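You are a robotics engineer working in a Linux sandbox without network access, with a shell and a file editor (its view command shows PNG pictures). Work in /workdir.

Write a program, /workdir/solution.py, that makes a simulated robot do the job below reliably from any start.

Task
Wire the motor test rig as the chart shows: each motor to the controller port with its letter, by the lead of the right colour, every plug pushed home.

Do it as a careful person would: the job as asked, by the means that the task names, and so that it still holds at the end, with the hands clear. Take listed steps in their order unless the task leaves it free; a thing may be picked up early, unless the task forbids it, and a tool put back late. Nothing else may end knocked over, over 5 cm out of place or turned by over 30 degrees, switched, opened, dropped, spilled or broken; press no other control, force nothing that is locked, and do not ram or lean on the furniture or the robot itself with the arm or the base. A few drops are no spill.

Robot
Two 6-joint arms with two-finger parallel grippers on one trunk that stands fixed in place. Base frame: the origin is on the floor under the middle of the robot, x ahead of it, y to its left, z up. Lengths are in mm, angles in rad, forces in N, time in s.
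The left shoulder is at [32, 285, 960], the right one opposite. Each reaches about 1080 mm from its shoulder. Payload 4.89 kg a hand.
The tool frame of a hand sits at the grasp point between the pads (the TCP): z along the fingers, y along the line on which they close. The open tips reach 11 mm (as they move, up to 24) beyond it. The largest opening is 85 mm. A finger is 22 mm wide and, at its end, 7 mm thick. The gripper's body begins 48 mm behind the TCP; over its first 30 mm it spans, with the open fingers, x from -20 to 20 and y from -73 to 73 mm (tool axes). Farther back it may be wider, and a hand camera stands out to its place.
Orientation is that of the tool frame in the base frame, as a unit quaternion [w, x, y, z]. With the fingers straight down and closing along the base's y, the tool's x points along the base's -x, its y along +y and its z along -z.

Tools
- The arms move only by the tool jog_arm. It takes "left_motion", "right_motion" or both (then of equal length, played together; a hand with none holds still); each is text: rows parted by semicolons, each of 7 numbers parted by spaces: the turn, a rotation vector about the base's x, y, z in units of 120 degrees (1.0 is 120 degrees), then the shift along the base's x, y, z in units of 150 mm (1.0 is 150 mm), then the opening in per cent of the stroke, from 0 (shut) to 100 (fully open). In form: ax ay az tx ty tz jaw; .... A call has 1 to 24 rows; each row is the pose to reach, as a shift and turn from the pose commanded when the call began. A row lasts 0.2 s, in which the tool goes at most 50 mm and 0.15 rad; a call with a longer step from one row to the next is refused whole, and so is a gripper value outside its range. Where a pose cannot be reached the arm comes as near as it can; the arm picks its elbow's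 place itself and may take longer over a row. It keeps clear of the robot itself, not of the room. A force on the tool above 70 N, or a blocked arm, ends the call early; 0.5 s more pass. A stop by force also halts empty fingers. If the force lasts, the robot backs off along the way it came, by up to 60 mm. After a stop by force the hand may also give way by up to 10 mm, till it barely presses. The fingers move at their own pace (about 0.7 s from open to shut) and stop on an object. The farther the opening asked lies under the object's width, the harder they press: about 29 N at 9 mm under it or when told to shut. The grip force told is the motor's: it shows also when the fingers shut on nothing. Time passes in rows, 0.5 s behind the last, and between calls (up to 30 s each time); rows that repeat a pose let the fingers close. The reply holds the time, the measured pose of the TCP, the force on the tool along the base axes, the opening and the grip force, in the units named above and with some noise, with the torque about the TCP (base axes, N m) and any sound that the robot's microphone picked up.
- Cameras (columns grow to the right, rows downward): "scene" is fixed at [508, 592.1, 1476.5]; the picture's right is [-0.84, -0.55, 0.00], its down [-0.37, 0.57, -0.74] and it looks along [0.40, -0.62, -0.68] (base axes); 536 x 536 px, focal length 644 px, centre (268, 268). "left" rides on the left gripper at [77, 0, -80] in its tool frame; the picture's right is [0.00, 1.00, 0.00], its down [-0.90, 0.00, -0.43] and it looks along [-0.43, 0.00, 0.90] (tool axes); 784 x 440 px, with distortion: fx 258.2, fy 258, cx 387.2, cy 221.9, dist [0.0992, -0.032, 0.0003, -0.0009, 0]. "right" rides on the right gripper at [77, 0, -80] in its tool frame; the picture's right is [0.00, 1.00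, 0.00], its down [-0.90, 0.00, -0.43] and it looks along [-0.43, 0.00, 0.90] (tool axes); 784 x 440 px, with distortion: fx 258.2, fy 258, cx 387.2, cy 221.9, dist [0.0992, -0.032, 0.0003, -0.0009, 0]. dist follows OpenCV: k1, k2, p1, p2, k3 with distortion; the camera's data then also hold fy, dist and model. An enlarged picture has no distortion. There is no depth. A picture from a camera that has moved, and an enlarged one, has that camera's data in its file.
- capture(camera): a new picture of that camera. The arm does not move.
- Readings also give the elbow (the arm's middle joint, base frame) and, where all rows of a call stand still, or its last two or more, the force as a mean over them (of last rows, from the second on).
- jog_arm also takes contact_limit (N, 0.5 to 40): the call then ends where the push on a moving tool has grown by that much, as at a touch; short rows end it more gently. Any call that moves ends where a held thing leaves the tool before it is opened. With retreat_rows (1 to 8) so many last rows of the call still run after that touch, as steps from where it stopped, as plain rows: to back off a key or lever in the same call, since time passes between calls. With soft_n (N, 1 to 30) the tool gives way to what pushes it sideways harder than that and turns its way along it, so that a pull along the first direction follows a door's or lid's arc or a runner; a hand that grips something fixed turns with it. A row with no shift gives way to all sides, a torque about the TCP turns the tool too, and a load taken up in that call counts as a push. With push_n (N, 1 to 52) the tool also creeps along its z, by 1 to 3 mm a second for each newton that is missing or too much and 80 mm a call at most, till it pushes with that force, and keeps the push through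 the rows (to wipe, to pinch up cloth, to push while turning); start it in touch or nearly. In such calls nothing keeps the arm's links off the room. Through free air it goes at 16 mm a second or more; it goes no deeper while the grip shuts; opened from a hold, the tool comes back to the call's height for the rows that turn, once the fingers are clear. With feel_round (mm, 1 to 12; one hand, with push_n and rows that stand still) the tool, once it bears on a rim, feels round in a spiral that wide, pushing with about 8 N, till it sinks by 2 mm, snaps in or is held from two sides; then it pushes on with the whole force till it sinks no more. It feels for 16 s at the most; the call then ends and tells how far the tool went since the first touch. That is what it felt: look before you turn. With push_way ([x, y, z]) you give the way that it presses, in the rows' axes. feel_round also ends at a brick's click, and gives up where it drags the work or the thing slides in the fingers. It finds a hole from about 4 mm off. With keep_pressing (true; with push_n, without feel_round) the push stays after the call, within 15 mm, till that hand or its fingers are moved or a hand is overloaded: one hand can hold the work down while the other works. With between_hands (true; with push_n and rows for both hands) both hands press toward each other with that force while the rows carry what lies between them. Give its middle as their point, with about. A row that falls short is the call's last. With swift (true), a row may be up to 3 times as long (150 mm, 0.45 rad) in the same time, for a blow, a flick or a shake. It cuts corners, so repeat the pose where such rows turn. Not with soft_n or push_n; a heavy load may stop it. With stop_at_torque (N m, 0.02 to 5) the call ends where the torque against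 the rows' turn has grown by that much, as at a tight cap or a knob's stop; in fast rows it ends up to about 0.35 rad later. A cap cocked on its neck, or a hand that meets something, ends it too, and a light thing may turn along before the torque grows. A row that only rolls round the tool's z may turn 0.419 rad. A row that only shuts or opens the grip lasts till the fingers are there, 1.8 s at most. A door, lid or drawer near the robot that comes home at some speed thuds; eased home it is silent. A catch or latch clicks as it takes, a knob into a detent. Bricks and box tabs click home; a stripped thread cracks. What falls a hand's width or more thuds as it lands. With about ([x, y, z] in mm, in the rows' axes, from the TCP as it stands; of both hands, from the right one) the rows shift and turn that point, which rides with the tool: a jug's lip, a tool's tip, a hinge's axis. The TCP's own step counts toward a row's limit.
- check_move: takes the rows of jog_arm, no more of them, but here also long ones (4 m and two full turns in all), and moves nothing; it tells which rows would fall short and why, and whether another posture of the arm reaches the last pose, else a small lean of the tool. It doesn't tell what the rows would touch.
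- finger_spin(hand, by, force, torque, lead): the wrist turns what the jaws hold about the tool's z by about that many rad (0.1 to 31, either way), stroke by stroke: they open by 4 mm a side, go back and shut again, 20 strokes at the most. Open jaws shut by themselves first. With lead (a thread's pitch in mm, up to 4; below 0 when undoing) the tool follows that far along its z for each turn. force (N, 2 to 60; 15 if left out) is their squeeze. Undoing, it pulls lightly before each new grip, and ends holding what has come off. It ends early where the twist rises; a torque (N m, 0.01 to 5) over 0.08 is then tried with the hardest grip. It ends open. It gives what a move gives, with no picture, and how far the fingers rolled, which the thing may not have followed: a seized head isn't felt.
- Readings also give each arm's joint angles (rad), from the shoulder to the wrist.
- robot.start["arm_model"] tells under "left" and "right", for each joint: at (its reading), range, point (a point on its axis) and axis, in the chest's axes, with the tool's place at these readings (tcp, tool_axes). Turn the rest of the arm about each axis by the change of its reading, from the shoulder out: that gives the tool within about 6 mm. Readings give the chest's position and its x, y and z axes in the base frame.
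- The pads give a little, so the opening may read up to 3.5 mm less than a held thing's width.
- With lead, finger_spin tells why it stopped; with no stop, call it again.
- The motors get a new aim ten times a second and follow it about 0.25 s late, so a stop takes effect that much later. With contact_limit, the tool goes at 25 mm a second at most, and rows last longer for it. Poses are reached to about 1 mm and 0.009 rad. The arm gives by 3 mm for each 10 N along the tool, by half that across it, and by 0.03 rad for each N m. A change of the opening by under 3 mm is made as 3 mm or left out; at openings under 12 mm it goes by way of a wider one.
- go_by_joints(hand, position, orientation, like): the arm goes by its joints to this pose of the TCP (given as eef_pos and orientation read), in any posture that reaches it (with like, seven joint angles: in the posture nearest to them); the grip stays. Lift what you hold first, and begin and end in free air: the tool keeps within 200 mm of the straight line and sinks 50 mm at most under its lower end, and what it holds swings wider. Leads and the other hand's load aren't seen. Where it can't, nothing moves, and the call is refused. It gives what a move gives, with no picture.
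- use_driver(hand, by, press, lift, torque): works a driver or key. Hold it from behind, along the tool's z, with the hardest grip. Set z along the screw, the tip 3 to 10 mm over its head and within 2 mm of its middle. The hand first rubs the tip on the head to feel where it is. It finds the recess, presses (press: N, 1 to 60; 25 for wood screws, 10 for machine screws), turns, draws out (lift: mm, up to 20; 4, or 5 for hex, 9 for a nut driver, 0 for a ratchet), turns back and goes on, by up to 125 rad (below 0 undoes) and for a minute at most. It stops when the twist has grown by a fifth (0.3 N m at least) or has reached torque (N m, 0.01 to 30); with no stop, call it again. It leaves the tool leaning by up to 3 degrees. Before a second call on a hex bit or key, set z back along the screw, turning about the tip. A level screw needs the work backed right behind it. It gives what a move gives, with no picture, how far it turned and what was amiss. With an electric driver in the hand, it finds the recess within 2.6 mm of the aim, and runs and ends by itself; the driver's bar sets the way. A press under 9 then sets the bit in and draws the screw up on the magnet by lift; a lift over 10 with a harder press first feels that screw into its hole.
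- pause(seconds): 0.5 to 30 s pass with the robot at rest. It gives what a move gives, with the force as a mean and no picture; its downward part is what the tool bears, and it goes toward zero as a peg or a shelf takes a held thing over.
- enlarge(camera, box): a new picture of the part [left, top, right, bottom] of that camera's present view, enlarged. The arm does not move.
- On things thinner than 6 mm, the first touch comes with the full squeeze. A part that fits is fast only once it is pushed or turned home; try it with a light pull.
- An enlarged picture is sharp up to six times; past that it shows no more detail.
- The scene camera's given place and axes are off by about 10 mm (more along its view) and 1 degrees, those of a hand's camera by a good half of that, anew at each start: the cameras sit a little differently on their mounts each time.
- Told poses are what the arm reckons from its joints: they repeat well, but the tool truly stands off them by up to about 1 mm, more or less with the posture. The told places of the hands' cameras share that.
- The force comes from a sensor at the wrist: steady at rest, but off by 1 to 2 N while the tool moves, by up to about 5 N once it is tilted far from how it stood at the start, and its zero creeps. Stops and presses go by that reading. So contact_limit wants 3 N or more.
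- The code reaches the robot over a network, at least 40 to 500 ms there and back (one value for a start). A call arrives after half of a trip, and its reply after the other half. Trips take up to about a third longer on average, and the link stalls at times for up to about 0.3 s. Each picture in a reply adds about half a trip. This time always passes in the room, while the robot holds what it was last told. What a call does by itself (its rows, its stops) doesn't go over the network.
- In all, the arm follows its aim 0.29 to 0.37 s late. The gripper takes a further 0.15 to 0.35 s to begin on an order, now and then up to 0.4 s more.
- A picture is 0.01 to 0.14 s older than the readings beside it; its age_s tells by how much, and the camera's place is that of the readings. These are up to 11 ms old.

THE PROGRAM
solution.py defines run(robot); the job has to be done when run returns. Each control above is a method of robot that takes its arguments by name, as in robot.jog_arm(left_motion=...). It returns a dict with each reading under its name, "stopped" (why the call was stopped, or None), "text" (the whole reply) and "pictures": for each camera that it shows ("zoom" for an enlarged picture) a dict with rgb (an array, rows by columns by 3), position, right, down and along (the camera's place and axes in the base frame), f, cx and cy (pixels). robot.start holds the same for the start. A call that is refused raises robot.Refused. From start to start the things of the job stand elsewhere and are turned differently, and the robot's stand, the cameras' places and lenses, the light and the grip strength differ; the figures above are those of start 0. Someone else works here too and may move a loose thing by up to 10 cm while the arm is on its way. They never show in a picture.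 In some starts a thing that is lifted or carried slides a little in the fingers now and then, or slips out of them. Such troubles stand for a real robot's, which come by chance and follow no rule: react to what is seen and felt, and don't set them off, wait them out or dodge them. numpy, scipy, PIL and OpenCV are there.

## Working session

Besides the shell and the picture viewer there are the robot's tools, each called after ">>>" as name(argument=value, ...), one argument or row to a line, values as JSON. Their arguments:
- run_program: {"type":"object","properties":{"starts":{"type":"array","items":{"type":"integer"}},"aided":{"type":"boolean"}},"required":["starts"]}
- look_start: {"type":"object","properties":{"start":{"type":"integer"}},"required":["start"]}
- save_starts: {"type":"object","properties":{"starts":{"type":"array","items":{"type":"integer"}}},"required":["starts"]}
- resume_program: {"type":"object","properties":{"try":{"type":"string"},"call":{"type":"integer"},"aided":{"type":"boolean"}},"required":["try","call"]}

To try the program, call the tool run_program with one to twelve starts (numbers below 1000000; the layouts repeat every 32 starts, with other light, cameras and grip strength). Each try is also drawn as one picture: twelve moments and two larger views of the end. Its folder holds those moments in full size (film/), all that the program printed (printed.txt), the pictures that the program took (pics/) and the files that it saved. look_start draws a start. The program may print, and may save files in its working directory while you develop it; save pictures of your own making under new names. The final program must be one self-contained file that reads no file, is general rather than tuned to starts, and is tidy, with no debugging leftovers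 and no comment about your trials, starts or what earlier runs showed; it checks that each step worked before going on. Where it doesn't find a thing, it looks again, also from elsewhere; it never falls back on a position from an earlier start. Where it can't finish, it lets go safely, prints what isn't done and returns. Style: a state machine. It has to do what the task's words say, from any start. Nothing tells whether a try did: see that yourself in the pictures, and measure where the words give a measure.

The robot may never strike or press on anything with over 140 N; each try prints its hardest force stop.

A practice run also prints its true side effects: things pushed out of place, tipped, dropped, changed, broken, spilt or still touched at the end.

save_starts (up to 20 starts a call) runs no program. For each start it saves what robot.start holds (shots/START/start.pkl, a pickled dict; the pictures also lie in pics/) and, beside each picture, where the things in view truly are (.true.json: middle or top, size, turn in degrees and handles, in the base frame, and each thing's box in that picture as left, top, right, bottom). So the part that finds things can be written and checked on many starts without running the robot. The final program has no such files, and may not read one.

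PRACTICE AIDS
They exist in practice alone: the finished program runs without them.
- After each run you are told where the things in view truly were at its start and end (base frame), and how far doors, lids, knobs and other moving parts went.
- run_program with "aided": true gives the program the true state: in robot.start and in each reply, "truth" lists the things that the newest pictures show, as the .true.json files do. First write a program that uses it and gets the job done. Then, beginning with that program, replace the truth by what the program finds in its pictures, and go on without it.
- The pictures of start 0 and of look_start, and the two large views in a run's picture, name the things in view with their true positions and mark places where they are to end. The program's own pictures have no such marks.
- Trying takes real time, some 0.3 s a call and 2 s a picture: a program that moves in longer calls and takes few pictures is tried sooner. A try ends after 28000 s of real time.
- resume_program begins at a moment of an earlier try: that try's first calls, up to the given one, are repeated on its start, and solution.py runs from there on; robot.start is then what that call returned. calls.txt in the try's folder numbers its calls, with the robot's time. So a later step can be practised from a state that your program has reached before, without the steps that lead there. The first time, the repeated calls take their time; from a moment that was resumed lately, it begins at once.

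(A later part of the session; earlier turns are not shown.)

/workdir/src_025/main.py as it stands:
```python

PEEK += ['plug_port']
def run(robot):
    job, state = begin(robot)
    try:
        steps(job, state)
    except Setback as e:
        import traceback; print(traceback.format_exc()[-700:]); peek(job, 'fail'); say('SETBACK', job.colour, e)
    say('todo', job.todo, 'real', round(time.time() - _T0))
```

```bash
cd /workdir && ls && wc -l src/*.py && cat src/h_job.py
```

```text
__pycache__
ba.py
base.py
ed.py
k0.py
k1.py
k10.py
k11.py
k12.py
k13.py
k14.py
k15.py
k16.py
k2.py
k3.py
k4.py
k5.py
k6.py
k7.py
k8.py
k9.py
lg.py
lib.py
mk.py
mk.sh
mock.py
mont.py
old_h_job_P.txt
ov.py
p6.pkl
pics
pk.py
pv.py
rod.py
rod2.py
rod3.py
runs
shots
solution.py
src
src_025
st.py
start0
t1.py
t2.py
t3.py
t4.py
t5.py
t6.py
t7.py
t8.py
t9.py
tr.py
v
x6.pkl
   431 src/a_core.py
   143 src/b_rig.py
   115 src/c_chart.py
   156 src/d_leads.py
   103 src/dev.py
   111 src/e_room.py
   215 src/f_plug.py
   603 src/h_job.py
    15 src/main.py
    32 src/probe1.py
    32 src/probe2.py
     5 src/probe3.py
    34 src/probe4.py
    15 src/probe5.py
    15 src/probe6.py
    22 src/probe7.py
    23 src/probe8.py
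  2070 total


# ---------------------------------------------------------------- the job

CORD_OPENING = 15.0
MOST_SETBACKS = 7  # in the survey, or with one lead, before it is given up


def first_of(options, allowed):
    """The cheapest of some (cost, choice) pairs that is allowed."""
    for _, choice in sorted(options, key=lambda option: option[0]):
        if allowed(choice):
            return choice
    raise Setback("the arms have no pose for this step")


def outward(hand, point):
    """The azimuth in which an arm reaches out to a point."""
    return azimuth(point - MIRROR[hand] @ SHOULDER)


def crosswise(lean):
    """The right tool's axes for holding a cord up so that its long end leaves toward the left."""
    return turn(heading(-70 * DEG) * lean) @ leaning(-105 * DEG, 5 * DEG)


def curling(point, toward, tilt):
    """A plug whose cord leaves it tilted from the vertical toward an azimuth, and curls on that way."""
    return Pose(point, axes(-math.cos(tilt) * Z - math.sin(tilt) * heading(toward), heading(toward)))


def cord_above(point, height):
    """Balls round a cord that hangs down to a point."""
    return np.array([[*(point + Z * h), 25 + 0.2 * h] for h in np.arange(0, max(height, 120), 30)])


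class Job:
    """The state machine. Each state is a method that returns the next one, or raises a Setback."""

    def __init__(self, robot):
        self.hands = Hands(robot)
        self.room = Room(self.hands)
        self.letters = None   # of the ports and of the motors
        self.wiring = {}      # colour: (index of its port, index of its motor) in SOCKETS
        self.todo = []        # colours, the next one first
        self.filled = set()   # sockets with a plug snapped home
        self.seen_at = {}     # colour: where that lead last lay
        self.colour = self.bench = self.lead = None   # the lead in hand, its bench map and its trace there
        self.held = {}        # hand: the pose of the plug in its fingers, in the tool's frame
        self.tries = collections.Counter()

    @property
    def rig(self):
        return self.room.rig

    @property
    def yaw(self):
        return azimuth(self.rig.R[:, 0])

    def again(self, what):
        """Count one more try of something with the present lead. Returns how many that makes."""
        self.tries[self.colour, what] += 1
        return self.tries[self.colour, what]

    # ------------------------------------------------------------ survey

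    def find_rig(self):
        hands = self.hands
        hands.opening["left"] = STROKE
        for x, y, z, lean in ((620, 250, 1030, 20), (540, 250, 1080, 16), (660, 330, 1080, 24), (640, 130, 1080, 20),
                              (560, 470, 1080, 20)):
            hands.move("left", Pose([x, y, z], leaning(0, lean * DEG)), rest=2)
            rig = spot_rig(hands.look("left", np.array([x + 170, y, BENCH_HEIGHT + 50]), 640))
            if rig is not None:
                self.room.rig = rig
                return self.measure_rig
        raise Setback("could not find the rig")

    def measure_rig(self):
        hands, room = self.hands, self.room
        middle = self.rig.to_world([30, 0, 56])
        farther = 15 * (self.again("measure") - 1)
        views = [("left", room.look_from("left", middle, self.yaw + toward * DEG, lean * DEG, distance + farther, 330, 0))
                 for toward, lean, distance in ((0, 20, 240), (55, 5, 220), (-55, 5, 220), (-90, 20, 230), (0, 35, 300))]
        room.travel("left", room.home("left").shifted(100 * Y))
        views += [("right", room.look_from("right", middle, toward * DEG, lean * DEG, distance + farther, 340, 5 * DEG))
                  for toward, lean, distance in ((55, 22, 330), (20, 25, 380))]
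        room.travel("right", room.home("right"))
        room.rig, hands.mount = calibrate(views, self.rig)
        for hand in HANDS:
            hands.white[hand] = hands.white[hand] / WHITE * socket_white([v for h, v in views if h == hand], self.rig)
        if self.wiring:
            return self.clear_rig
        self.letters = read_rig([view for _, view in views], self.rig)
        return self.study_chart

    def study_chart(self):
        for toward, lean, distance, aside in ((0, 62, 470, -70), (-10, 50, 560, -70), (10, 62, 560, 60),
                                              (-20, 62, 560, -200)):
            view = self.room.look_from("left", self.rig.p + [260, aside, 180], toward * DEG, lean * DEG, distance, 760)
            try:
                colours, self.room.chart = read_chart(view)
            except Setback:
                continue
            ports, motors = self.letters
            self.wiring = {c: (ports.index(letter), 5 + motors.index(letter)) for letter, c in colours.items()}
            # The left hand comes at the motors from the left, so they are wired from right to left.
            self.todo = sorted(self.wiring, key=lambda c: -self.wiring[c][1])
            return self.clear_rig
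        raise Setback("could not read the chart")

    # ------------------------------------------------------------ leads on the bench

    def bench_map(self, hand, centre, distance):
        centre = np.r_[centre[:2], self.rig.p[2]]
        view = self.room.look_from(hand, centre, 0.6 * outward(hand, centre), 4 * DEG, distance, 1.8 * distance, 14 * DEG)
        return BenchMap(view, centre, self.rig, self.room.chart)

    def find_lead(self, hand):
        """Make a bench map that shows the present lead well, and trace the lead in it."""
        colour = self.colour
        self.hands.opening[hand] = STROKE
        places = [(self.seen_at[colour], 330)] if colour in self.seen_at else []
        places += [(self.rig.p + [x, y, 0], 440) for x, y in ((60, -290), (60, -480), (150, -400), (-30, -330),
                                                             (60, -700), (-40, -60), (150, -100))]
        for centre, distance in places:
            for _ in range(3):
                self.bench = self.bench_map(hand, centre, distance)
                leads = {c: self.bench.lead(c) for c in self.todo}
                self.seen_at.update({c: lead.spots.mean(0) for c, lead in leads.items() if lead})
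                self.lead = leads[colour]
                if self.lead is None:
                    break
                if self.lead.score > 200 or norm((self.seen_at[colour] - centre)[:2]) < 35:
                    print("lead", round(self.lead.score), self.lead.pinned)  #dbg
                    return
                centre, distance = self.seen_at[colour], 330
        raise Setback(f"could not find the {colour} lead")

    def cord_grip(self, spot, course, lean):
        """The tool pose with the fingers' lowest corners on the bench beside a cord."""
        R = leaning(course, lean)
        return Pose(np.r_[spot[:2], self.rig.p[2]] - R @ [11 * np.sign(lean), 0, TIP]
                    - 3 * np.sign(lean) * heading(course), R)

    def plan_pick(self, hand):
        """A spot on the cord, near a plug and clear of other things, and the tool pose that takes it."""
        bench, options = self.bench, []
        for spot, course, straight, length in list(zip(*self.lead[:4]))[::3]:
            if spot[0] > bench.edge + 18 and length > 13:
                cost = (900 * bench.crowding(spot, course) + 120 * (1 - straight) + 12 * abs(wrap(course - 0.3))
                        + max(0, length - 70) + max(0, length - 110) + 2 * max(0, 40 - length)
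                        + 70 * bench.crossed(self.colour, spot, course, length)
                        + max(0, self.rig.to_local(spot)[1] + 215))
                options += [(cost + 2.2 * abs(lean), (spot, course, lean * DEG))
                            for lean in (0, 10, 20, 30, 38, -10, -20, -30)]

        def allowed(choice):
            pose = self.cord_grip(*choice)
            return (min(ease(hand, pose), ease(hand, pose.shifted(45 * Z))) > 0.05
                    and self.room.clearance(hand, pose.shifted(4 * Z), CORD_OPENING) > 2.5)

        choice = first_of(options, allowed)
        return choice[0], self.cord_grip(*choice)

    def grip_cord(self, hand, spot, pose):
        hands = self.hands
        hands.opening[hand] = CORD_OPENING
        self.room.travel(hand, pose.shifted(45 * Z), rest=2)
        view, across = hands.look(hand, spot, 160), pose.R[:, 1]
        strip = lead_map(view.sample(sheet(spot, across, cross(Z, across), 80, 80, 1.0)), self.colour, 1.0)
        profile = strip[35:46, 32:49].mean(0)
        if profile.max() < 0.35:
            raise Setback(f"the {self.colour} lead is no longer where it was")
        weights = profile ** 2 * (np.abs(np.arange(17) - profile.argmax()) < 4)
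        pose = pose.shifted(across * (weights @ np.arange(-8, 9) / weights.sum()))
        hands.move(hand, pose.shifted(11 * Z), speed=90.0)
        if not hands.feel(hand, pose.shifted(-8 * Z)):
            raise Setback("the fingers did not meet the bench")
        print("touch", hands.aim[hand].p[2] - pose.p[2], "lean", math.acos(-pose.R[2, 2]) / DEG, self.rig.to_local(spot))  #dbg
        hands.move(hand, hands.aim[hand].shifted(0.7 * Z))
        if not 1.2 < hands.jaws(hand, 0.0) < 5.0:
            hands.jaws(hand, CORD_OPENING)
            raise Setback(f"the fingers missed the {self.colour} cord")

    def lay_down(self, hand):
        """Lay the lead that a hand holds out flat on the freest strip of the bench, and let go."""
        hands, room, bench = self.hands, self.room, self.bench
        unfit, options = bench.unfit(self.colour), []
        for x, y, swing in itertools.product(range(-40, 141, 20), range(-220, -560, -30), range(-120, 121, 15)):
            end = self.rig.p + [x, y, 0]
            course = outward(hand, end) + swing * DEG + math.pi * (hand in self.held)
            strip = sheet(end - 105 * heading(course), heading(course), heading(course + math.pi / 2), 360, 64, 8.0)
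            cost = 500 * sample(unfit, bench.cells(strip)).mean() + 0.1 * abs(swing) + max(0, norm(end - SHOULDER) - 860)
            options += [(cost + 0.2 * lean, (end, outward(hand, end) + np.clip(swing, -60, 60) * DEG, lean * DEG, course))
                        for lean in (10, 25, 40)]

        def way(end, toward, lean, course):
            low = self.cord_grip(end, toward, lean).shifted(14 * Z)
            return [low.shifted(height * (Z - 0.95 * heading(course))) for height in (255, 170, 85, 0)]

        high, *_, low = way(*first_of(options, lambda choice: all(
            ease(hand, pose) > 0.08 and room.clearance(hand, pose, 35) > 6 for pose in way(*choice))))
        print("lay", self.rig.to_local(high.p), self.rig.to_local(low.p), min(o[0] for o in options))  #dbg
        room.travel(hand, high, speed=100.0, rest=4)
        hands.move(hand, low, speed=80.0)
        self.release(hand, 35.0)
        self.seen_at[self.colour] = (high.p + low.p) / 2
        room.travel(hand, room.home(hand))

    def clear_rig(self):
        """Before any wiring is in the way: see whether the rig stands on a lead."""
        pinned = []
        for centre in ([130, -170, 0], [30, -200, 0]):
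            bench = self.bench_map("left", self.rig.to_world(centre), 330)
            leads = {colour: bench.lead(colour) for colour in self.todo}
            pinned += [(colour, bench, lead) for colour, lead in leads.items() if lead and lead.pinned]
        if pinned:
            self.colour, self.bench, self.lead = max(pinned, key=lambda found: found[2].score)
            if self.again("draw") <= 2:
                return self.draw_out
        self.room.travel("left", self.room.home("left"))
        return self.choose_lead

    def draw_out(self):
        """The left hand pulls a lead away from the rig, slantwise so that the rig is neither dragged nor lifted."""
        hands, room = self.hands, self.room
        spot, start = self.plan_pick("left")
        ends = [(y - 0.5 * x + lean, self.rig.to_world([x, y, 190]), lean * DEG)
                for x, y, lean in itertools.product((150, 110, 70, 30), (-340, -310), (20, 30, 40, 50))]
        end = first_of([(cost, Pose(point, leaning(outward("left", point), lean))) for cost, point, lean in ends],
                       lambda pose: room.clearance("left", pose, 0) > 30
                       and all(ease("left", start.toward(pose, share)) > 0.05 for share in np.linspace(0.1, 1, 10)))
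        self.bench = self.bench_map("left", self.rig.p + [10, -300, 0], 480)
        self.grip_cord("left", spot, start)
        if hands.feel("left", end, 22.0):
            self.release("left", CORD_OPENING)
            raise Setback(f"the {self.colour} lead does not come free")
        self.lay_down("left")
        return self.choose_lead if self.filled else self.find_rig

    def choose_lead(self):
        if not self.todo:
            return self.inspect
        self.colour = self.todo[0]
        self.find_lead("right")
        return self.pick_cord

    def pick_cord(self):
        try:
            spot, pose = self.plan_pick("right")
        except Setback:
            if self.again("draw") > 3:
                raise
            self.room.travel("right", self.room.home("right"))
            return self.draw_out
        self.grip_cord("right", spot, pose)
        self.hands.move("right", self.hands.aim["right"].shifted(45 * Z), speed=90.0)
        return self.lift_lead

    def lift_lead(self):
        """Hold the cord up crosswise, so that the hanging plug shows a broad face to the robot."""
        options = [(lean + 0.2 * abs(y + 80), Pose([self.rig.p[0] + 15, y, self.rig.p[2] + 350], crosswise(lean * DEG)))
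                   for lean in (12, 20, 28) for y in (-80, -110)]
        self.room.travel("right", first_of(options, lambda pose: ease("right", pose) > 0.15), speed=120.0)
        if not self.hands.holds("right"):
            raise Setback(f"the {self.colour} cord slipped from the fingers")
        return self.unhook

    def unhook(self):
        """If another lead's loop hangs on the lifted plug, lower the plug and walk it out between that lead's legs."""
        hands, room, level = self.hands, self.room, self.rig.p[2]
        hands.opening["left"] = 60.0
        for step in range(4 if len(self.todo) > 1 else 0):
            top = hands.aim["right"]
< truncated lines 350-398 >
... to a plug with the fingers that far apart, look once more, and close them on it."""
        hands, plug = self.hands, fit.plug
        hands.opening[hand] = gap
        cord = np.array([[*plug.to_world([0, 0, -d]), 8] for d in (0, 15, 35, 55)])
        self.room.travel(hand, (plug @ grip).backed(50), cord, rest=2)
        close = Sighting(hands.look(hand, plug.to_world(PLUG_MIDDLE), 60), self.colour, plug.p, sightings[0].fingers)
        plug, _, agreement = polish(sightings + [close], fit, (2.0, 1.2, 0.7, 0.5))
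        print("close fit", agreement, plug.p - fit.plug.p, turn_between(fit.plug.R, plug.R) / DEG)  #dbg
        if agreement[-1] < 0.3:
            raise Setback(f"the {self.colour} plug is not where it was seen")
        hands.settle(hand, plug @ grip)
        if not width - 3.5 < hands.jaws(hand, 0.0) < width + 1.2:
            print("gap", hands.gap(hand))  #dbg
            self.release(hand, gap)
            raise Setback(f"the fingers did not close squarely on the {self.colour} plug")
        print("gap", hands.gap(hand))  #dbg
        held = squared(hands.measured(hand).inverse() @ plug, Y)
        self.held[hand] = held.shifted(-held.to_world(PLUG_MIDDLE)[1] * Y)

    def release(self, hand, gap):
        """Open a hand and draw it back."""
        hands = self.hands
        hands.jaws(hand, gap)
        self.held.pop(hand, None)
        hands.move(hand, first_of([(-far, hands.aim[hand].backed(far)) for far in (70, 50, 30)],
                                  lambda pose: ease(hand, pose) > 0), speed=100.0)

    def take_hanging(self, hand, expected, viewpoints, distance, reach, grips):
        """Take a hanging plug by its narrow faces; the other hand swings it round if it faces the wrong way."""
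        hands, room, holder, gap = self.hands, self.room, OTHER[hand], PLUG_WIDE + 20
        hands.opening[hand] = 60.0
        for _ in range(3):
            fit, sightings = self.sight_plug(hand, expected, viewpoints, distance, reach)
            found = self.free_grip(hand, fit.plug, grips, gap, room.other_arm(hand))
            if found:
                return self.grasp_plug(hand, fit._replace(plug=found[0]), sightings, found[1], PLUG_WIDE, gap)

            def swung(pose, spin, shift):
                return pose.turned(Z * spin * DEG, fit.plug.p).shifted(shift)

            def allowed(swing):
                top = swung(hands.aim[holder], *swing)
                return ease(holder, top) > 0.08 and room.clearance(holder, top) > 30 and all(
                    self.free_grip(hand, swung(fit.plug, swing[0] + stray, swing[1]), grips, gap,
                                   arm_balls(holder, top, hands.gap(holder)), 5.0) for stray in (0, -12, 12))

            shifts = [np.array(v) for v in itertools.product((0, -50), (0, -50), (0, 50))]
            swing = first_of([(abs(spin) + 0.3 * norm(v), (spin, v)) for spin in range(-105, 106, 15) for v in shifts],
                             allowed)
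            print("swing", swing)  #dbg
            room.travel(hand, room.home(hand))
            room.travel(holder, swung(hands.aim[holder], *swing), speed=120.0)
            expected = swung(fit.plug, *swing)
        raise Setback(f"the {self.colour} plug does not hang so that it can be taken")

    def take_first(self):
        """The left hand takes the plug that hangs from the right one."""
        top = self.hands.aim["right"]
        ahead = azimuth(-top.R[:, 0])
        self.take_hanging("left", curling(top.p - 40 * heading(ahead) - 195 * Z, ahead, -12 * DEG),
                          [(-70, 32), (-10, 30), (-45, 25), (-100, 30), (15, 25)], 270, 36,
                          [plug_grip(slant * DEG, Y) for slant in (36, 42)])
        return self.let_hang

    def let_hang(self):
        """The right hand lets go, and the left one holds the lead out with the other plug hanging."""
        hands, room, rig = self.hands, self.room, self.rig
        aside = min(rig.p[1] - 280, 10)
        options = [(abs(tilt - 50) + 0.3 * abs(x - 50) + 0.1 * abs(y - aside),
                    curling([rig.p[0] + x, y, rig.p[2] + 430], 150 * DEG, tilt * DEG) @ self.held["left"].inverse())
                   for tilt in (50, 58, 66) for x in (50, 35, 20) for y in (aside, aside + 30)]
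        hang = first_of(options, lambda pose: ease("left", pose) > 0.2)
        if hands.holds("right"):
            options = [(abs(lean - 30) + far, Pose(hang.p + [-45, -far, -130], crosswise(lean * DEG)))
                       for lean in (30, 40, 50) for far in (120, 140, 160, 180)]
            room.together(hang, first_of(options, lambda pose: room.pair_clearance(hang, pose) > 10), speed=120.0)
            hands.jaws("right", 45.0)
            self.held.pop("right", None)
            hands.move("right", hands.aim["right"].shifted([-30, -70, 30]))
        else:
            room.travel("left", hang, speed=120.0)
        return self.pinch_second

    def pinch_second(self):
        """The right hand takes the hanging plug by its nose, and leaves the body free for the left one."""
        top = self.hands.aim["left"] @ self.held["left"]
        toward = azimuth(top.R[:, 0])
        self.take_hanging("right", curling(top.p + 65 * heading(toward) - 235 * Z, toward + math.pi, -8 * DEG),
                          [(50, 24), (-15, 24), (90, 26), (20, 30), (70, 35)], 300, 45,
                          [nose_grip(slant * DEG) for slant in (12, 17, 22)])
        return self.plug_motor

    # ------------------------------------------------------------ into the sockets

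    def seat(self, socket, height=0.0):
        """The left tool's pose with its plug so high over a socket: by ports from the front, by motors from the left."""
        poses = [self.rig @ Pose(SOCKETS[socket] + height * Z, axes(-Z, side * X)) @ self.held["left"].inverse()
                 for side in (-1, 1)]
        return max(poses, key=lambda pose: pose.R[:, 2] @ self.rig.R @ (X if socket < 5 else -Y))

    def offer_pose(self, left_poses):
        """Where the right hand holds the second plug, ahead of the rig, while the left hand is at the motor."""
        held, room, motor = self.held["right"], self.room, self.wiring[self.colour][1]
        options = []
        for ahead, aside, toward, lean in itertools.product((-70, -90), (-110, -140, -80), (80, 90, 70), (68, 76, 84)):
            R = leaning(toward * DEG, lean * DEG)
            plug = Pose(self.rig.to_world([ahead, SOCKETS[motor, 1] + aside, 105]), R @ held.R)
            options.append((abs(ahead + 70) + abs(aside + 110) + abs(toward - 80) + lean, plug @ held.inverse()))

        def allowed(pose):
            plug = pose @ held
            take = plug @ plug_grip(48 * DEG, -X * np.sign(plug.R[0, 0]))
            return (all(room.pair_clearance(left, pose.shifted(rise * Z)) > 8 for left, rise in left_poses)
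                    and all(ease("left", p) > 0.08 and room.clearance("left", p, 30) > 10 for p in (take, take.backed(50))))

        return first_of(options, allowed)

    def check_rig(self, socket):
        """Bring the rig's frame up to date from where the left hand is, and from beside that if need be."""
        hands = self.hands
        for shift, width in ((None, 300), ([-25, 25, 15], 450), ([0, -40, 0], 450)):
            if shift is not None:
                hands.move("left", hands.aim["left"].shifted(shift), rest=2)
            view = hands.look("left", self.rig.to_world(SOCKETS[socket]), width)
            rig, seen = track_rig(view, self.rig, [k for k in range(10) if k not in self.filled])
            print("rig", rig.p - self.rig.p, (azimuth(rig.R[:, 0]) - self.yaw) / DEG, np.array(seen))  #dbg
            moved, self.room.rig = norm(rig.p - self.rig.p), rig
            if socket in seen and moved < 8:
                return

    def push_home(self, socket):
        hands = self.hands
        hands.settle("left", self.seat(socket, BLADE + 3))
        for force, spiral in ((18, 5), (30, 2), (42, 2), (52, 2)):
            hands.play({"left": [hands.aim["left"]] * 3}, push_n=force, push_way=[0, 0, -1], feel_round=spiral)
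            print("pushed", force, self.rig.to_local((hands.measured("left") @ self.held["left"]).p) - SOCKETS[socket], said(self)[:-1])  #dbg
            if hands.heard("snap"):
                self.filled.add(socket)
                return
        raise Setback(f"the {self.colour} plug did not snap home")

    def let_go(self, width, way, far):
        """The left hand leaves a plug in its socket, feeling its way out from between the cords."""
        hands = self.hands
        hands.jaws("left", width + 11)
        del self.held["left"]
        if hands.feel("left", hands.aim["left"].shifted(45 * way)):
            raise Setback("the fingers caught on something")
        hands.move("left", hands.aim["left"].shifted(far * way), speed=80.0)

    def plug_motor(self):
        hands, room = self.hands, self.room
        motor = self.wiring[self.colour][1]
        high = first_of(enumerate(self.seat(motor, 130).shifted(-back * X) for back in (0, 20, 40, 60)),
                        lambda pose: ease("left", pose) > 0.1)
        room.together(high, self.offer_pose([(high, 50), (self.seat(motor, 25), 0)]).shifted(50 * Z), speed=120.0, rest=2)
        self.check_rig(motor)
        room.together(self.seat(motor, 25), self.offer_pose([(self.seat(motor, 25), 0)]), speed=80.0, rest=1)
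        self.push_home(motor)
        self.let_go(PLUG_WIDE, unit(Z - hands.aim["left"].R[:, 2]), 120)
        hands.opening["left"] = 45.0
        hands.move("left", hands.aim["left"].shifted(-200 * X))
        return self.take_second

    def take_second(self):
        """The left hand takes the plug that the right one offers by its broad faces."""
        hands, room, gap = self.hands, self.room, PLUG_THIN + 11
        hands.opening["left"] = 45.0
        fit, sightings = self.sight_plug("left", hands.measured("right") @ self.held["right"],
                                         [(-70, 36), (-10, 36), (-45, 25), (-90, 30), (10, 20)], 250, 12,
                                         finger_boxes(hands.measured("right"), PLUG_WIDE))
        grip = plug_grip(48 * DEG, -X * np.sign(fit.plug.R[0, 0]), 4.5)
        if not self.free_grip("left", fit.plug, [grip], gap, room.other_arm("left"), -8.0):
            raise Setback(f"the left hand cannot get at the {self.colour} plug")
        self.grasp_plug("left", fit, sightings, grip, PLUG_THIN, gap)
        self.release("right", 28.0)
        room.travel("right", room.home("right"))
        return self.plug_port

    def plug_port(self):
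        hands, port = self.hands, self.wiring[self.colour][0]
        high = self.seat(port, 60)
        hands.move("left", high.turned(self.rig.R[:, 1] * 20 * DEG, high.p).shifted(self.rig.R @ [-60, -18, 0]),
                   speed=100.0, rest=2)
        self.check_rig(port)
        hands.move("left", self.seat(port, 18).shifted(-25 * self.rig.R[:, 0]), speed=80.0)
        hands.move("left", self.seat(port, 15), speed=60.0, rest=1)
        self.push_home(port)
        self.todo.remove(self.colour)
        self.let_go(PLUG_THIN, -hands.aim["left"].R[:, 2], 100)
        self.room.travel("left", self.room.home("left"))
        return self.choose_lead

    def inspect(self):
        """Look over the wiring, and take the hands clear."""
        for toward, lean in ((0, 12), (-50, 8), (30, 20)):
            self.room.look_from("left", self.rig.to_world([30, 0, 70]), self.yaw + toward * DEG, lean * DEG, 430, 420)
        self.room.travel("left", self.room.home("left"))
        return None

    # ------------------------------------------------------------ setbacks

    def recover(self):
        """Go on from what the hands hold now."""
        hands, room = self.hands, self.room
        hands.wait(0.5)
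        self.held = {hand: plug for hand, plug in self.held.items() if hands.holds(hand)}
        tries = self.again("recover")
        if not self.wiring:
            return self.find_rig if tries < MOST_SETBACKS else None
        for hand in HANDS:
            if not hands.holds(hand):
                self.withdraw(hand)
        holding = [hand for hand in HANDS if hands.holds(hand)]
        port, motor = self.wiring[self.colour or self.todo[0]]
        if motor in self.filled and port not in self.filled:
            if "left" in self.held and tries < MOST_SETBACKS:
                if "right" in holding:
                    self.release("right", 28.0)
                    room.travel("right", room.home("right"))
                hands.move("left", hands.aim["left"].shifted(20 * Z), speed=60.0)
                return self.plug_port
            if "right" in self.held and tries < MOST_SETBACKS:
                return self.take_second
            return self.give_up
        if "left" in self.held and self.again("hang") % 3:
            hands.move("left", hands.aim["left"].shifted(25 * Z), speed=60.0)
            if "right" in self.held:
                self.release("right", 35.0)
                room.travel("right", room.home("right"))
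            return self.let_hang
        if holding == ["right"] and not self.held and self.again("lift") % 2:
            return self.lift_lead
        if len(holding) == 2:
            self.release("right", 35.0)
            room.travel("right", room.home("right"))
        if holding:
            self.lay_down(holding[0])
        if tries >= MOST_SETBACKS:
            return self.give_up
        return self.choose_lead if self.filled else self.find_rig

    def withdraw(self, hand):
        """Take an empty hand out of the way."""
        hands, room = self.hands, self.room
        if norm(hands.aim[hand].p - room.home(hand).p) > 120:
            if room.clearance(hand, hands.aim[hand], other=room.other_arm(hand)) < 40:
                self.release(hand, max(hands.gap(hand), CORD_OPENING))
            room.travel(hand, room.home(hand))

    def give_up(self):
        """Let go of the present lead and go on to the next."""
        for hand in HANDS:
            if self.hands.holds(hand):
                self.release(hand, self.hands.gap(hand) + 12)
            self.withdraw(hand)
        if self.colour in self.todo:
            self.todo.remove(self.colour)
        return self.choose_lead

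    def report(self):
        if not self.wiring:
            print("Not done: the rig and the chart could not be read.")
        for colour, sockets in self.wiring.items():
            for socket, name in zip(sockets, ("port", "motor")):
                if socket not in self.filled:
                    print(f"Not done: the {colour} lead is not in its {name}.")


def run(robot):
    job = Job(robot)
    state, setbacks = job.find_rig, 0
    while state is not None:
        try:
            state = state()
        except Setback as setback:
            print(f"{state.__name__}: {setback}")
            setbacks += 1
            state = job.recover if setbacks < 6 * MOST_SETBACKS else None
    job.report()
```

```bash
cd /workdir && sed -n 240,305p src/h_job.py; cat src/main.py src/dev.py
```

```text
        return self.choose_lead if self.filled else self.find_rig

    def choose_lead(self):
        if not self.todo:
            return self.inspect
        self.colour = self.todo[0]
        self.find_lead("right")
        return self.pick_cord

    def pick_cord(self):
        try:
            spot, pose = self.plan_pick("right")
        except Setback:
            if self.again("draw") > 3:
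                raise
            self.room.travel("right", self.room.home("right"))
            return self.draw_out
        self.grip_cord("right", spot, pose)
        self.hands.move("right", self.hands.aim["right"].shifted(45 * Z), speed=90.0)
        return self.lift_lead

    def lift_lead(self):
        """Hold the cord up crosswise, so that the hanging plug shows a broad face to the robot."""
        options = [(lean + 0.2 * abs(y + 80), Pose([self.rig.p[0] + 15, y, self.rig.p[2] + 350], crosswise(lean * DEG)))
                   for lean in (12, 20, 28) for y in (-80, -110)]
        self.room.travel("right", first_of(options, lambda pose: ease("right", pose) > 0.15), speed=120.0)
        if not self.hands.holds("right"):
            raise Setback(f"the {self.colour} cord slipped from the fingers")
        return self.unhook

    def unhook(self):
        """If another lead's loop hangs on the lifted plug, lower the plug and walk it out between that lead's legs."""
        hands, room, level = self.hands, self.room, self.rig.p[2]
        hands.opening["left"] = 60.0
        for step in range(4 if len(self.todo) > 1 else 0):
            top = hands.aim["right"]
            middle = np.r_[top.p[:2] + [15, 40], level + 90]
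            views = [room.look_from("left", middle, toward * DEG, 30 * DEG, 370, 640, 8 * DEG, cord_above(middle, 260))
                     for toward in (-10, -70)[::1 if step % 2 == 0 else -1]]
            points = middle + np.mgrid[-130:130:4, -130:130:4, -66:top.p[2] - middle[2] - 60:4].reshape(3, -1).T
            hooked = hooked_lead(views, self.colour, self.todo[1:], points, level + 3)
            if not len(hooked):
                return self.lift_lead if step and self.again("unhook") < 4 else self.take_first
            slope = np.cov(hooked.T)[2, :2]
            way, drop = -unit([*slope, 0]), np.clip(hooked[:, 2].max() - level - 55, 0, 75)
            print("hooked", len(hooked), slope / hooked[:, 2].var(), hooked[:, 2].max() - level, drop)  #dbg
            room.travel("left", room.home("left"))
            goals = [(-far, Pose(top.p + far * way - drop * Z, crosswise(lean * DEG)))
                     for far in (110, 80, 50, 0) for lean in (20, 30, 40)]
            hands.move("right", first_of(goals, lambda pose: ease("right", pose) > 0.08
                                         and room.clearance("right", pose) > 30), speed=100.0, rest=4)
        if len(self.todo) > 1:
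            raise Setback(f"another lead hangs on the {self.colour} one")
        return self.take_first

    # ------------------------------------------------------------ from hand to hand

    def sight_plug(self, hand, expected, viewpoints, distance, reach, fingers=()):
        """Find a plug that the other hand holds up, from two viewpoints (azimuth, lean) or more."""
        middle = expected.to_world(PLUG_MIDDLE)
        cord = cord_above(middle, self.hands.aim[OTHER[hand]].p[2] - middle[2])
        sightings = []
        for n, (toward, lean) in enumerate(np.radians(viewpoints)):
            wide = n > 2
            view = self.room.look_from(hand, middle, toward, lean, distance + 60 * wide,
                                       460 if wide else 110 + 3.5 * reach, 8 * DEG, cord)

PEEK += ['plug_port', 'draw_out']
def run(robot):
    import traceback
    job, state = begin(robot)
    n = 0
    while state is not None:
        try:
            state = steps(job, state)
        except Setback as e:
            tb = [f.name for f in traceback.extract_tb(e.__traceback__)][2:]
            print('SETBACK', job.colour, tb, e); say('SETBACK', CALLS[0], job.colour, '>'.join(tb[:3]), e)
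            peek(job, 'fail'); n += 1
            state = job.recover if n < 6 else None
    say('filled', len(job.filled), 'todo', job.todo, 'real', round(time.time() - _T0))


def desc(p): return f"p={p.p} tilt={math.acos(np.clip(-p.R[2,2],-1,1))/DEG:.1f} nose={p.R[:,2]} wide_az={azimuth(p.R[:,0])/DEG:.1f}"
# ---- hooks
import pickle, time, os
_T0 = time.time()
_N = [0]
TAG = ['']
np.set_printoptions(precision=2, suppress=True, linewidth=200)
say = print
def print(*a, file=None):
    with open('log.txt', 'a') as f: say(*a, file=file or f)
_look = Hands.look
def _save(name, obj):
    pickle.dump(obj, open(name, 'wb'))
def _dlook(self, hand, target, width):
    v = _look(self, hand, target, width)
    _N[0] += 1
    v.n = _N[0]
    import sys
    tag = sys._getframe(1).f_code.co_name
    rec = dict(n=v.n, tag=tag, note=TAG[0], hand=hand, jpg=cv2.imencode('.png', np.clip(v.rgb * self.white[hand] / WHITE + .5, 0, 255).astype(np.uint8)[:, :, ::-1])[1], white=self.white[hand], f=v.f, centre=v.centre, told=(v.told.p, v.told.R), pose=(v.pose.p, v.pose.R),
               tools={h: (self.measured(h).p, self.measured(h).R, self.gap(h)) for h in HANDS}, target=np.array(target), clock=self.reply['clock'])
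    _save('v%03d.pkl' % v.n, rec)
    return v
Hands.look = _dlook
_play = Hands.play
def _dplay(self, paths, **o):
    import sys
    r = _play(self, paths, **o)
    with open('moves.txt', 'a') as f:
        fr = sys._getframe(1); names = []
        while fr and len(names) < 4: names.append(fr.f_code.co_name); fr = fr.f_back
        for h in paths:
            print('#%d' % CALLS[0], '%.1f' % self.reply['clock'], 'rt%.0f' % (time.time() - _T0), '<'.join(names), h, len(paths[h]), paths[h][-1].p.round(1), self.measured(h).p, 'F', self.force(h), 'gap', self.gap(h), o or '', r or '',
              [l for l in self.reply['text'].split('\n') if not l.startswith(('left', 'right', 'chest', 'clock'))] or '', file=f)
    return r
Hands.play = _dplay

CALLS = [0]
RESUME = None
KEEP_BENCH = [False]
class _Counted:
    def __init__(self, robot): self._r = robot; self.start = robot.start; self.Refused = robot.Refused
    def __getattr__(self, name):
        f = getattr(self._r, name)
        def g(**k):
            r = f(**k)
            CALLS[0] += 1
            return r
        return g
class _P(pickle.Pickler):
    def persistent_id(self, o):
        if isinstance(o, _Counted): return 'robot'
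        if isinstance(o, type) and globals().get(o.__name__) is o: return 'C' + o.__name__
class _U(pickle.Unpickler):
    def persistent_load(self, k): return _ROBOT[0] if k == 'robot' else globals()[k[1:]]
_ROBOT = [None]
def _checkpoint(job, name):
    import copy, io, zlib
    j = copy.copy(job); h = j.hands = copy.copy(job.hands); j.lead = None; j.bench = job.bench if name not in ('choose_lead', 'find_rig') and KEEP_BENCH[0] else None
    h.reply = {k: v for k, v in h.reply.items() if k not in ('pictures', 'truth')}
    h.lens = {k: dict(v, rgb=np.zeros(v['rgb'].shape[:2] + (0,))) for k, v in h.lens.items()}
    j.room = copy.copy(j.room); j.room.hands = h
    b = io.BytesIO(); _P(b, 1).dump((j, name, CALLS[0], _N[0]))
    open('state_%03d_%s.bin' % (CALLS[0], name), 'wb').write(zlib.compress(b.getvalue()))
def begin(robot):
    import io, zlib
    robot = _ROBOT[0] = _Counted(robot)
    if RESUME is None:
        job = Job(robot); return job, job.find_rig
    job, name, CALLS[0], _N[0] = _U(io.BytesIO(zlib.decompress(RESUME))).load()
    print('resumed', name, np.array(robot.start.get('left_eef_pos', [0, 0, 0])) - job.hands.reply['left_eef_pos'], np.array(robot.start.get('right_eef_pos', [0, 0, 0])) - job.hands.reply['right_eef_pos'])
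    return job, getattr(job, name)
def truth_of(job, cam='left'):
    t = job.hands.robot.capture(camera=cam).get('truth') or []
    return [(x['centre'], x.get('yaw'), x.get('tilt')) for x in (t['things'] if isinstance(t, dict) else t) if x['name'] == job.colour + ' plug']
PEEK = []
def peek(job, name, width=620):
    robot = job.hands.robot
    s = job.__dict__.get('scene')
    if s is None:
        s = robot.capture(camera='scene')['pictures']['scene']; s = job.scene = {k: v for k, v in s.items() if k != 'rgb'}
    d = job.rig.to_world([10, -90, 170]) - s['position']
    v = np.array([d @ s['right'], d @ s['down'], d @ s['along']])
    c = v[:2] / v[2] * s['f'] + [s['cx'], s['cy']]; h = min(width / 2 * s['f'] / v[2], 267)
    c = np.clip(c, h, 536 - h)
    p = robot.enlarge(camera='scene', box=[int(x) for x in (*(c - h), *(c + h))])['pictures']['zoom']
    cv2.imwrite('peek_%03d_%s.jpg' % (CALLS[0], name), p['rgb'][:, :, ::-1])
def steps(job, state, until=None):
    while state is not None and state.__name__ != until:
        TAG[0] = job.colour
        _checkpoint(job, state.__name__)
        print('--', state.__name__, job.colour, 'call', CALLS[0], 'pic', _N[0] + 1, 't', job.hands.reply['clock'])
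        name = state.__name__
        state = state()
        if name in PEEK: peek(job, name)
    if state is not None: _checkpoint(job, state.__name__)
    return state
def resync(job, robot):
    h = job.hands; h.reply = robot.start
    for k in HANDS: h.aim[k] = h.measured(k)
def said(job): return [l[:90] for l in job.hands.reply["text"].split("\n") if not l.startswith(("left", "right", "chest", "clock"))]
```

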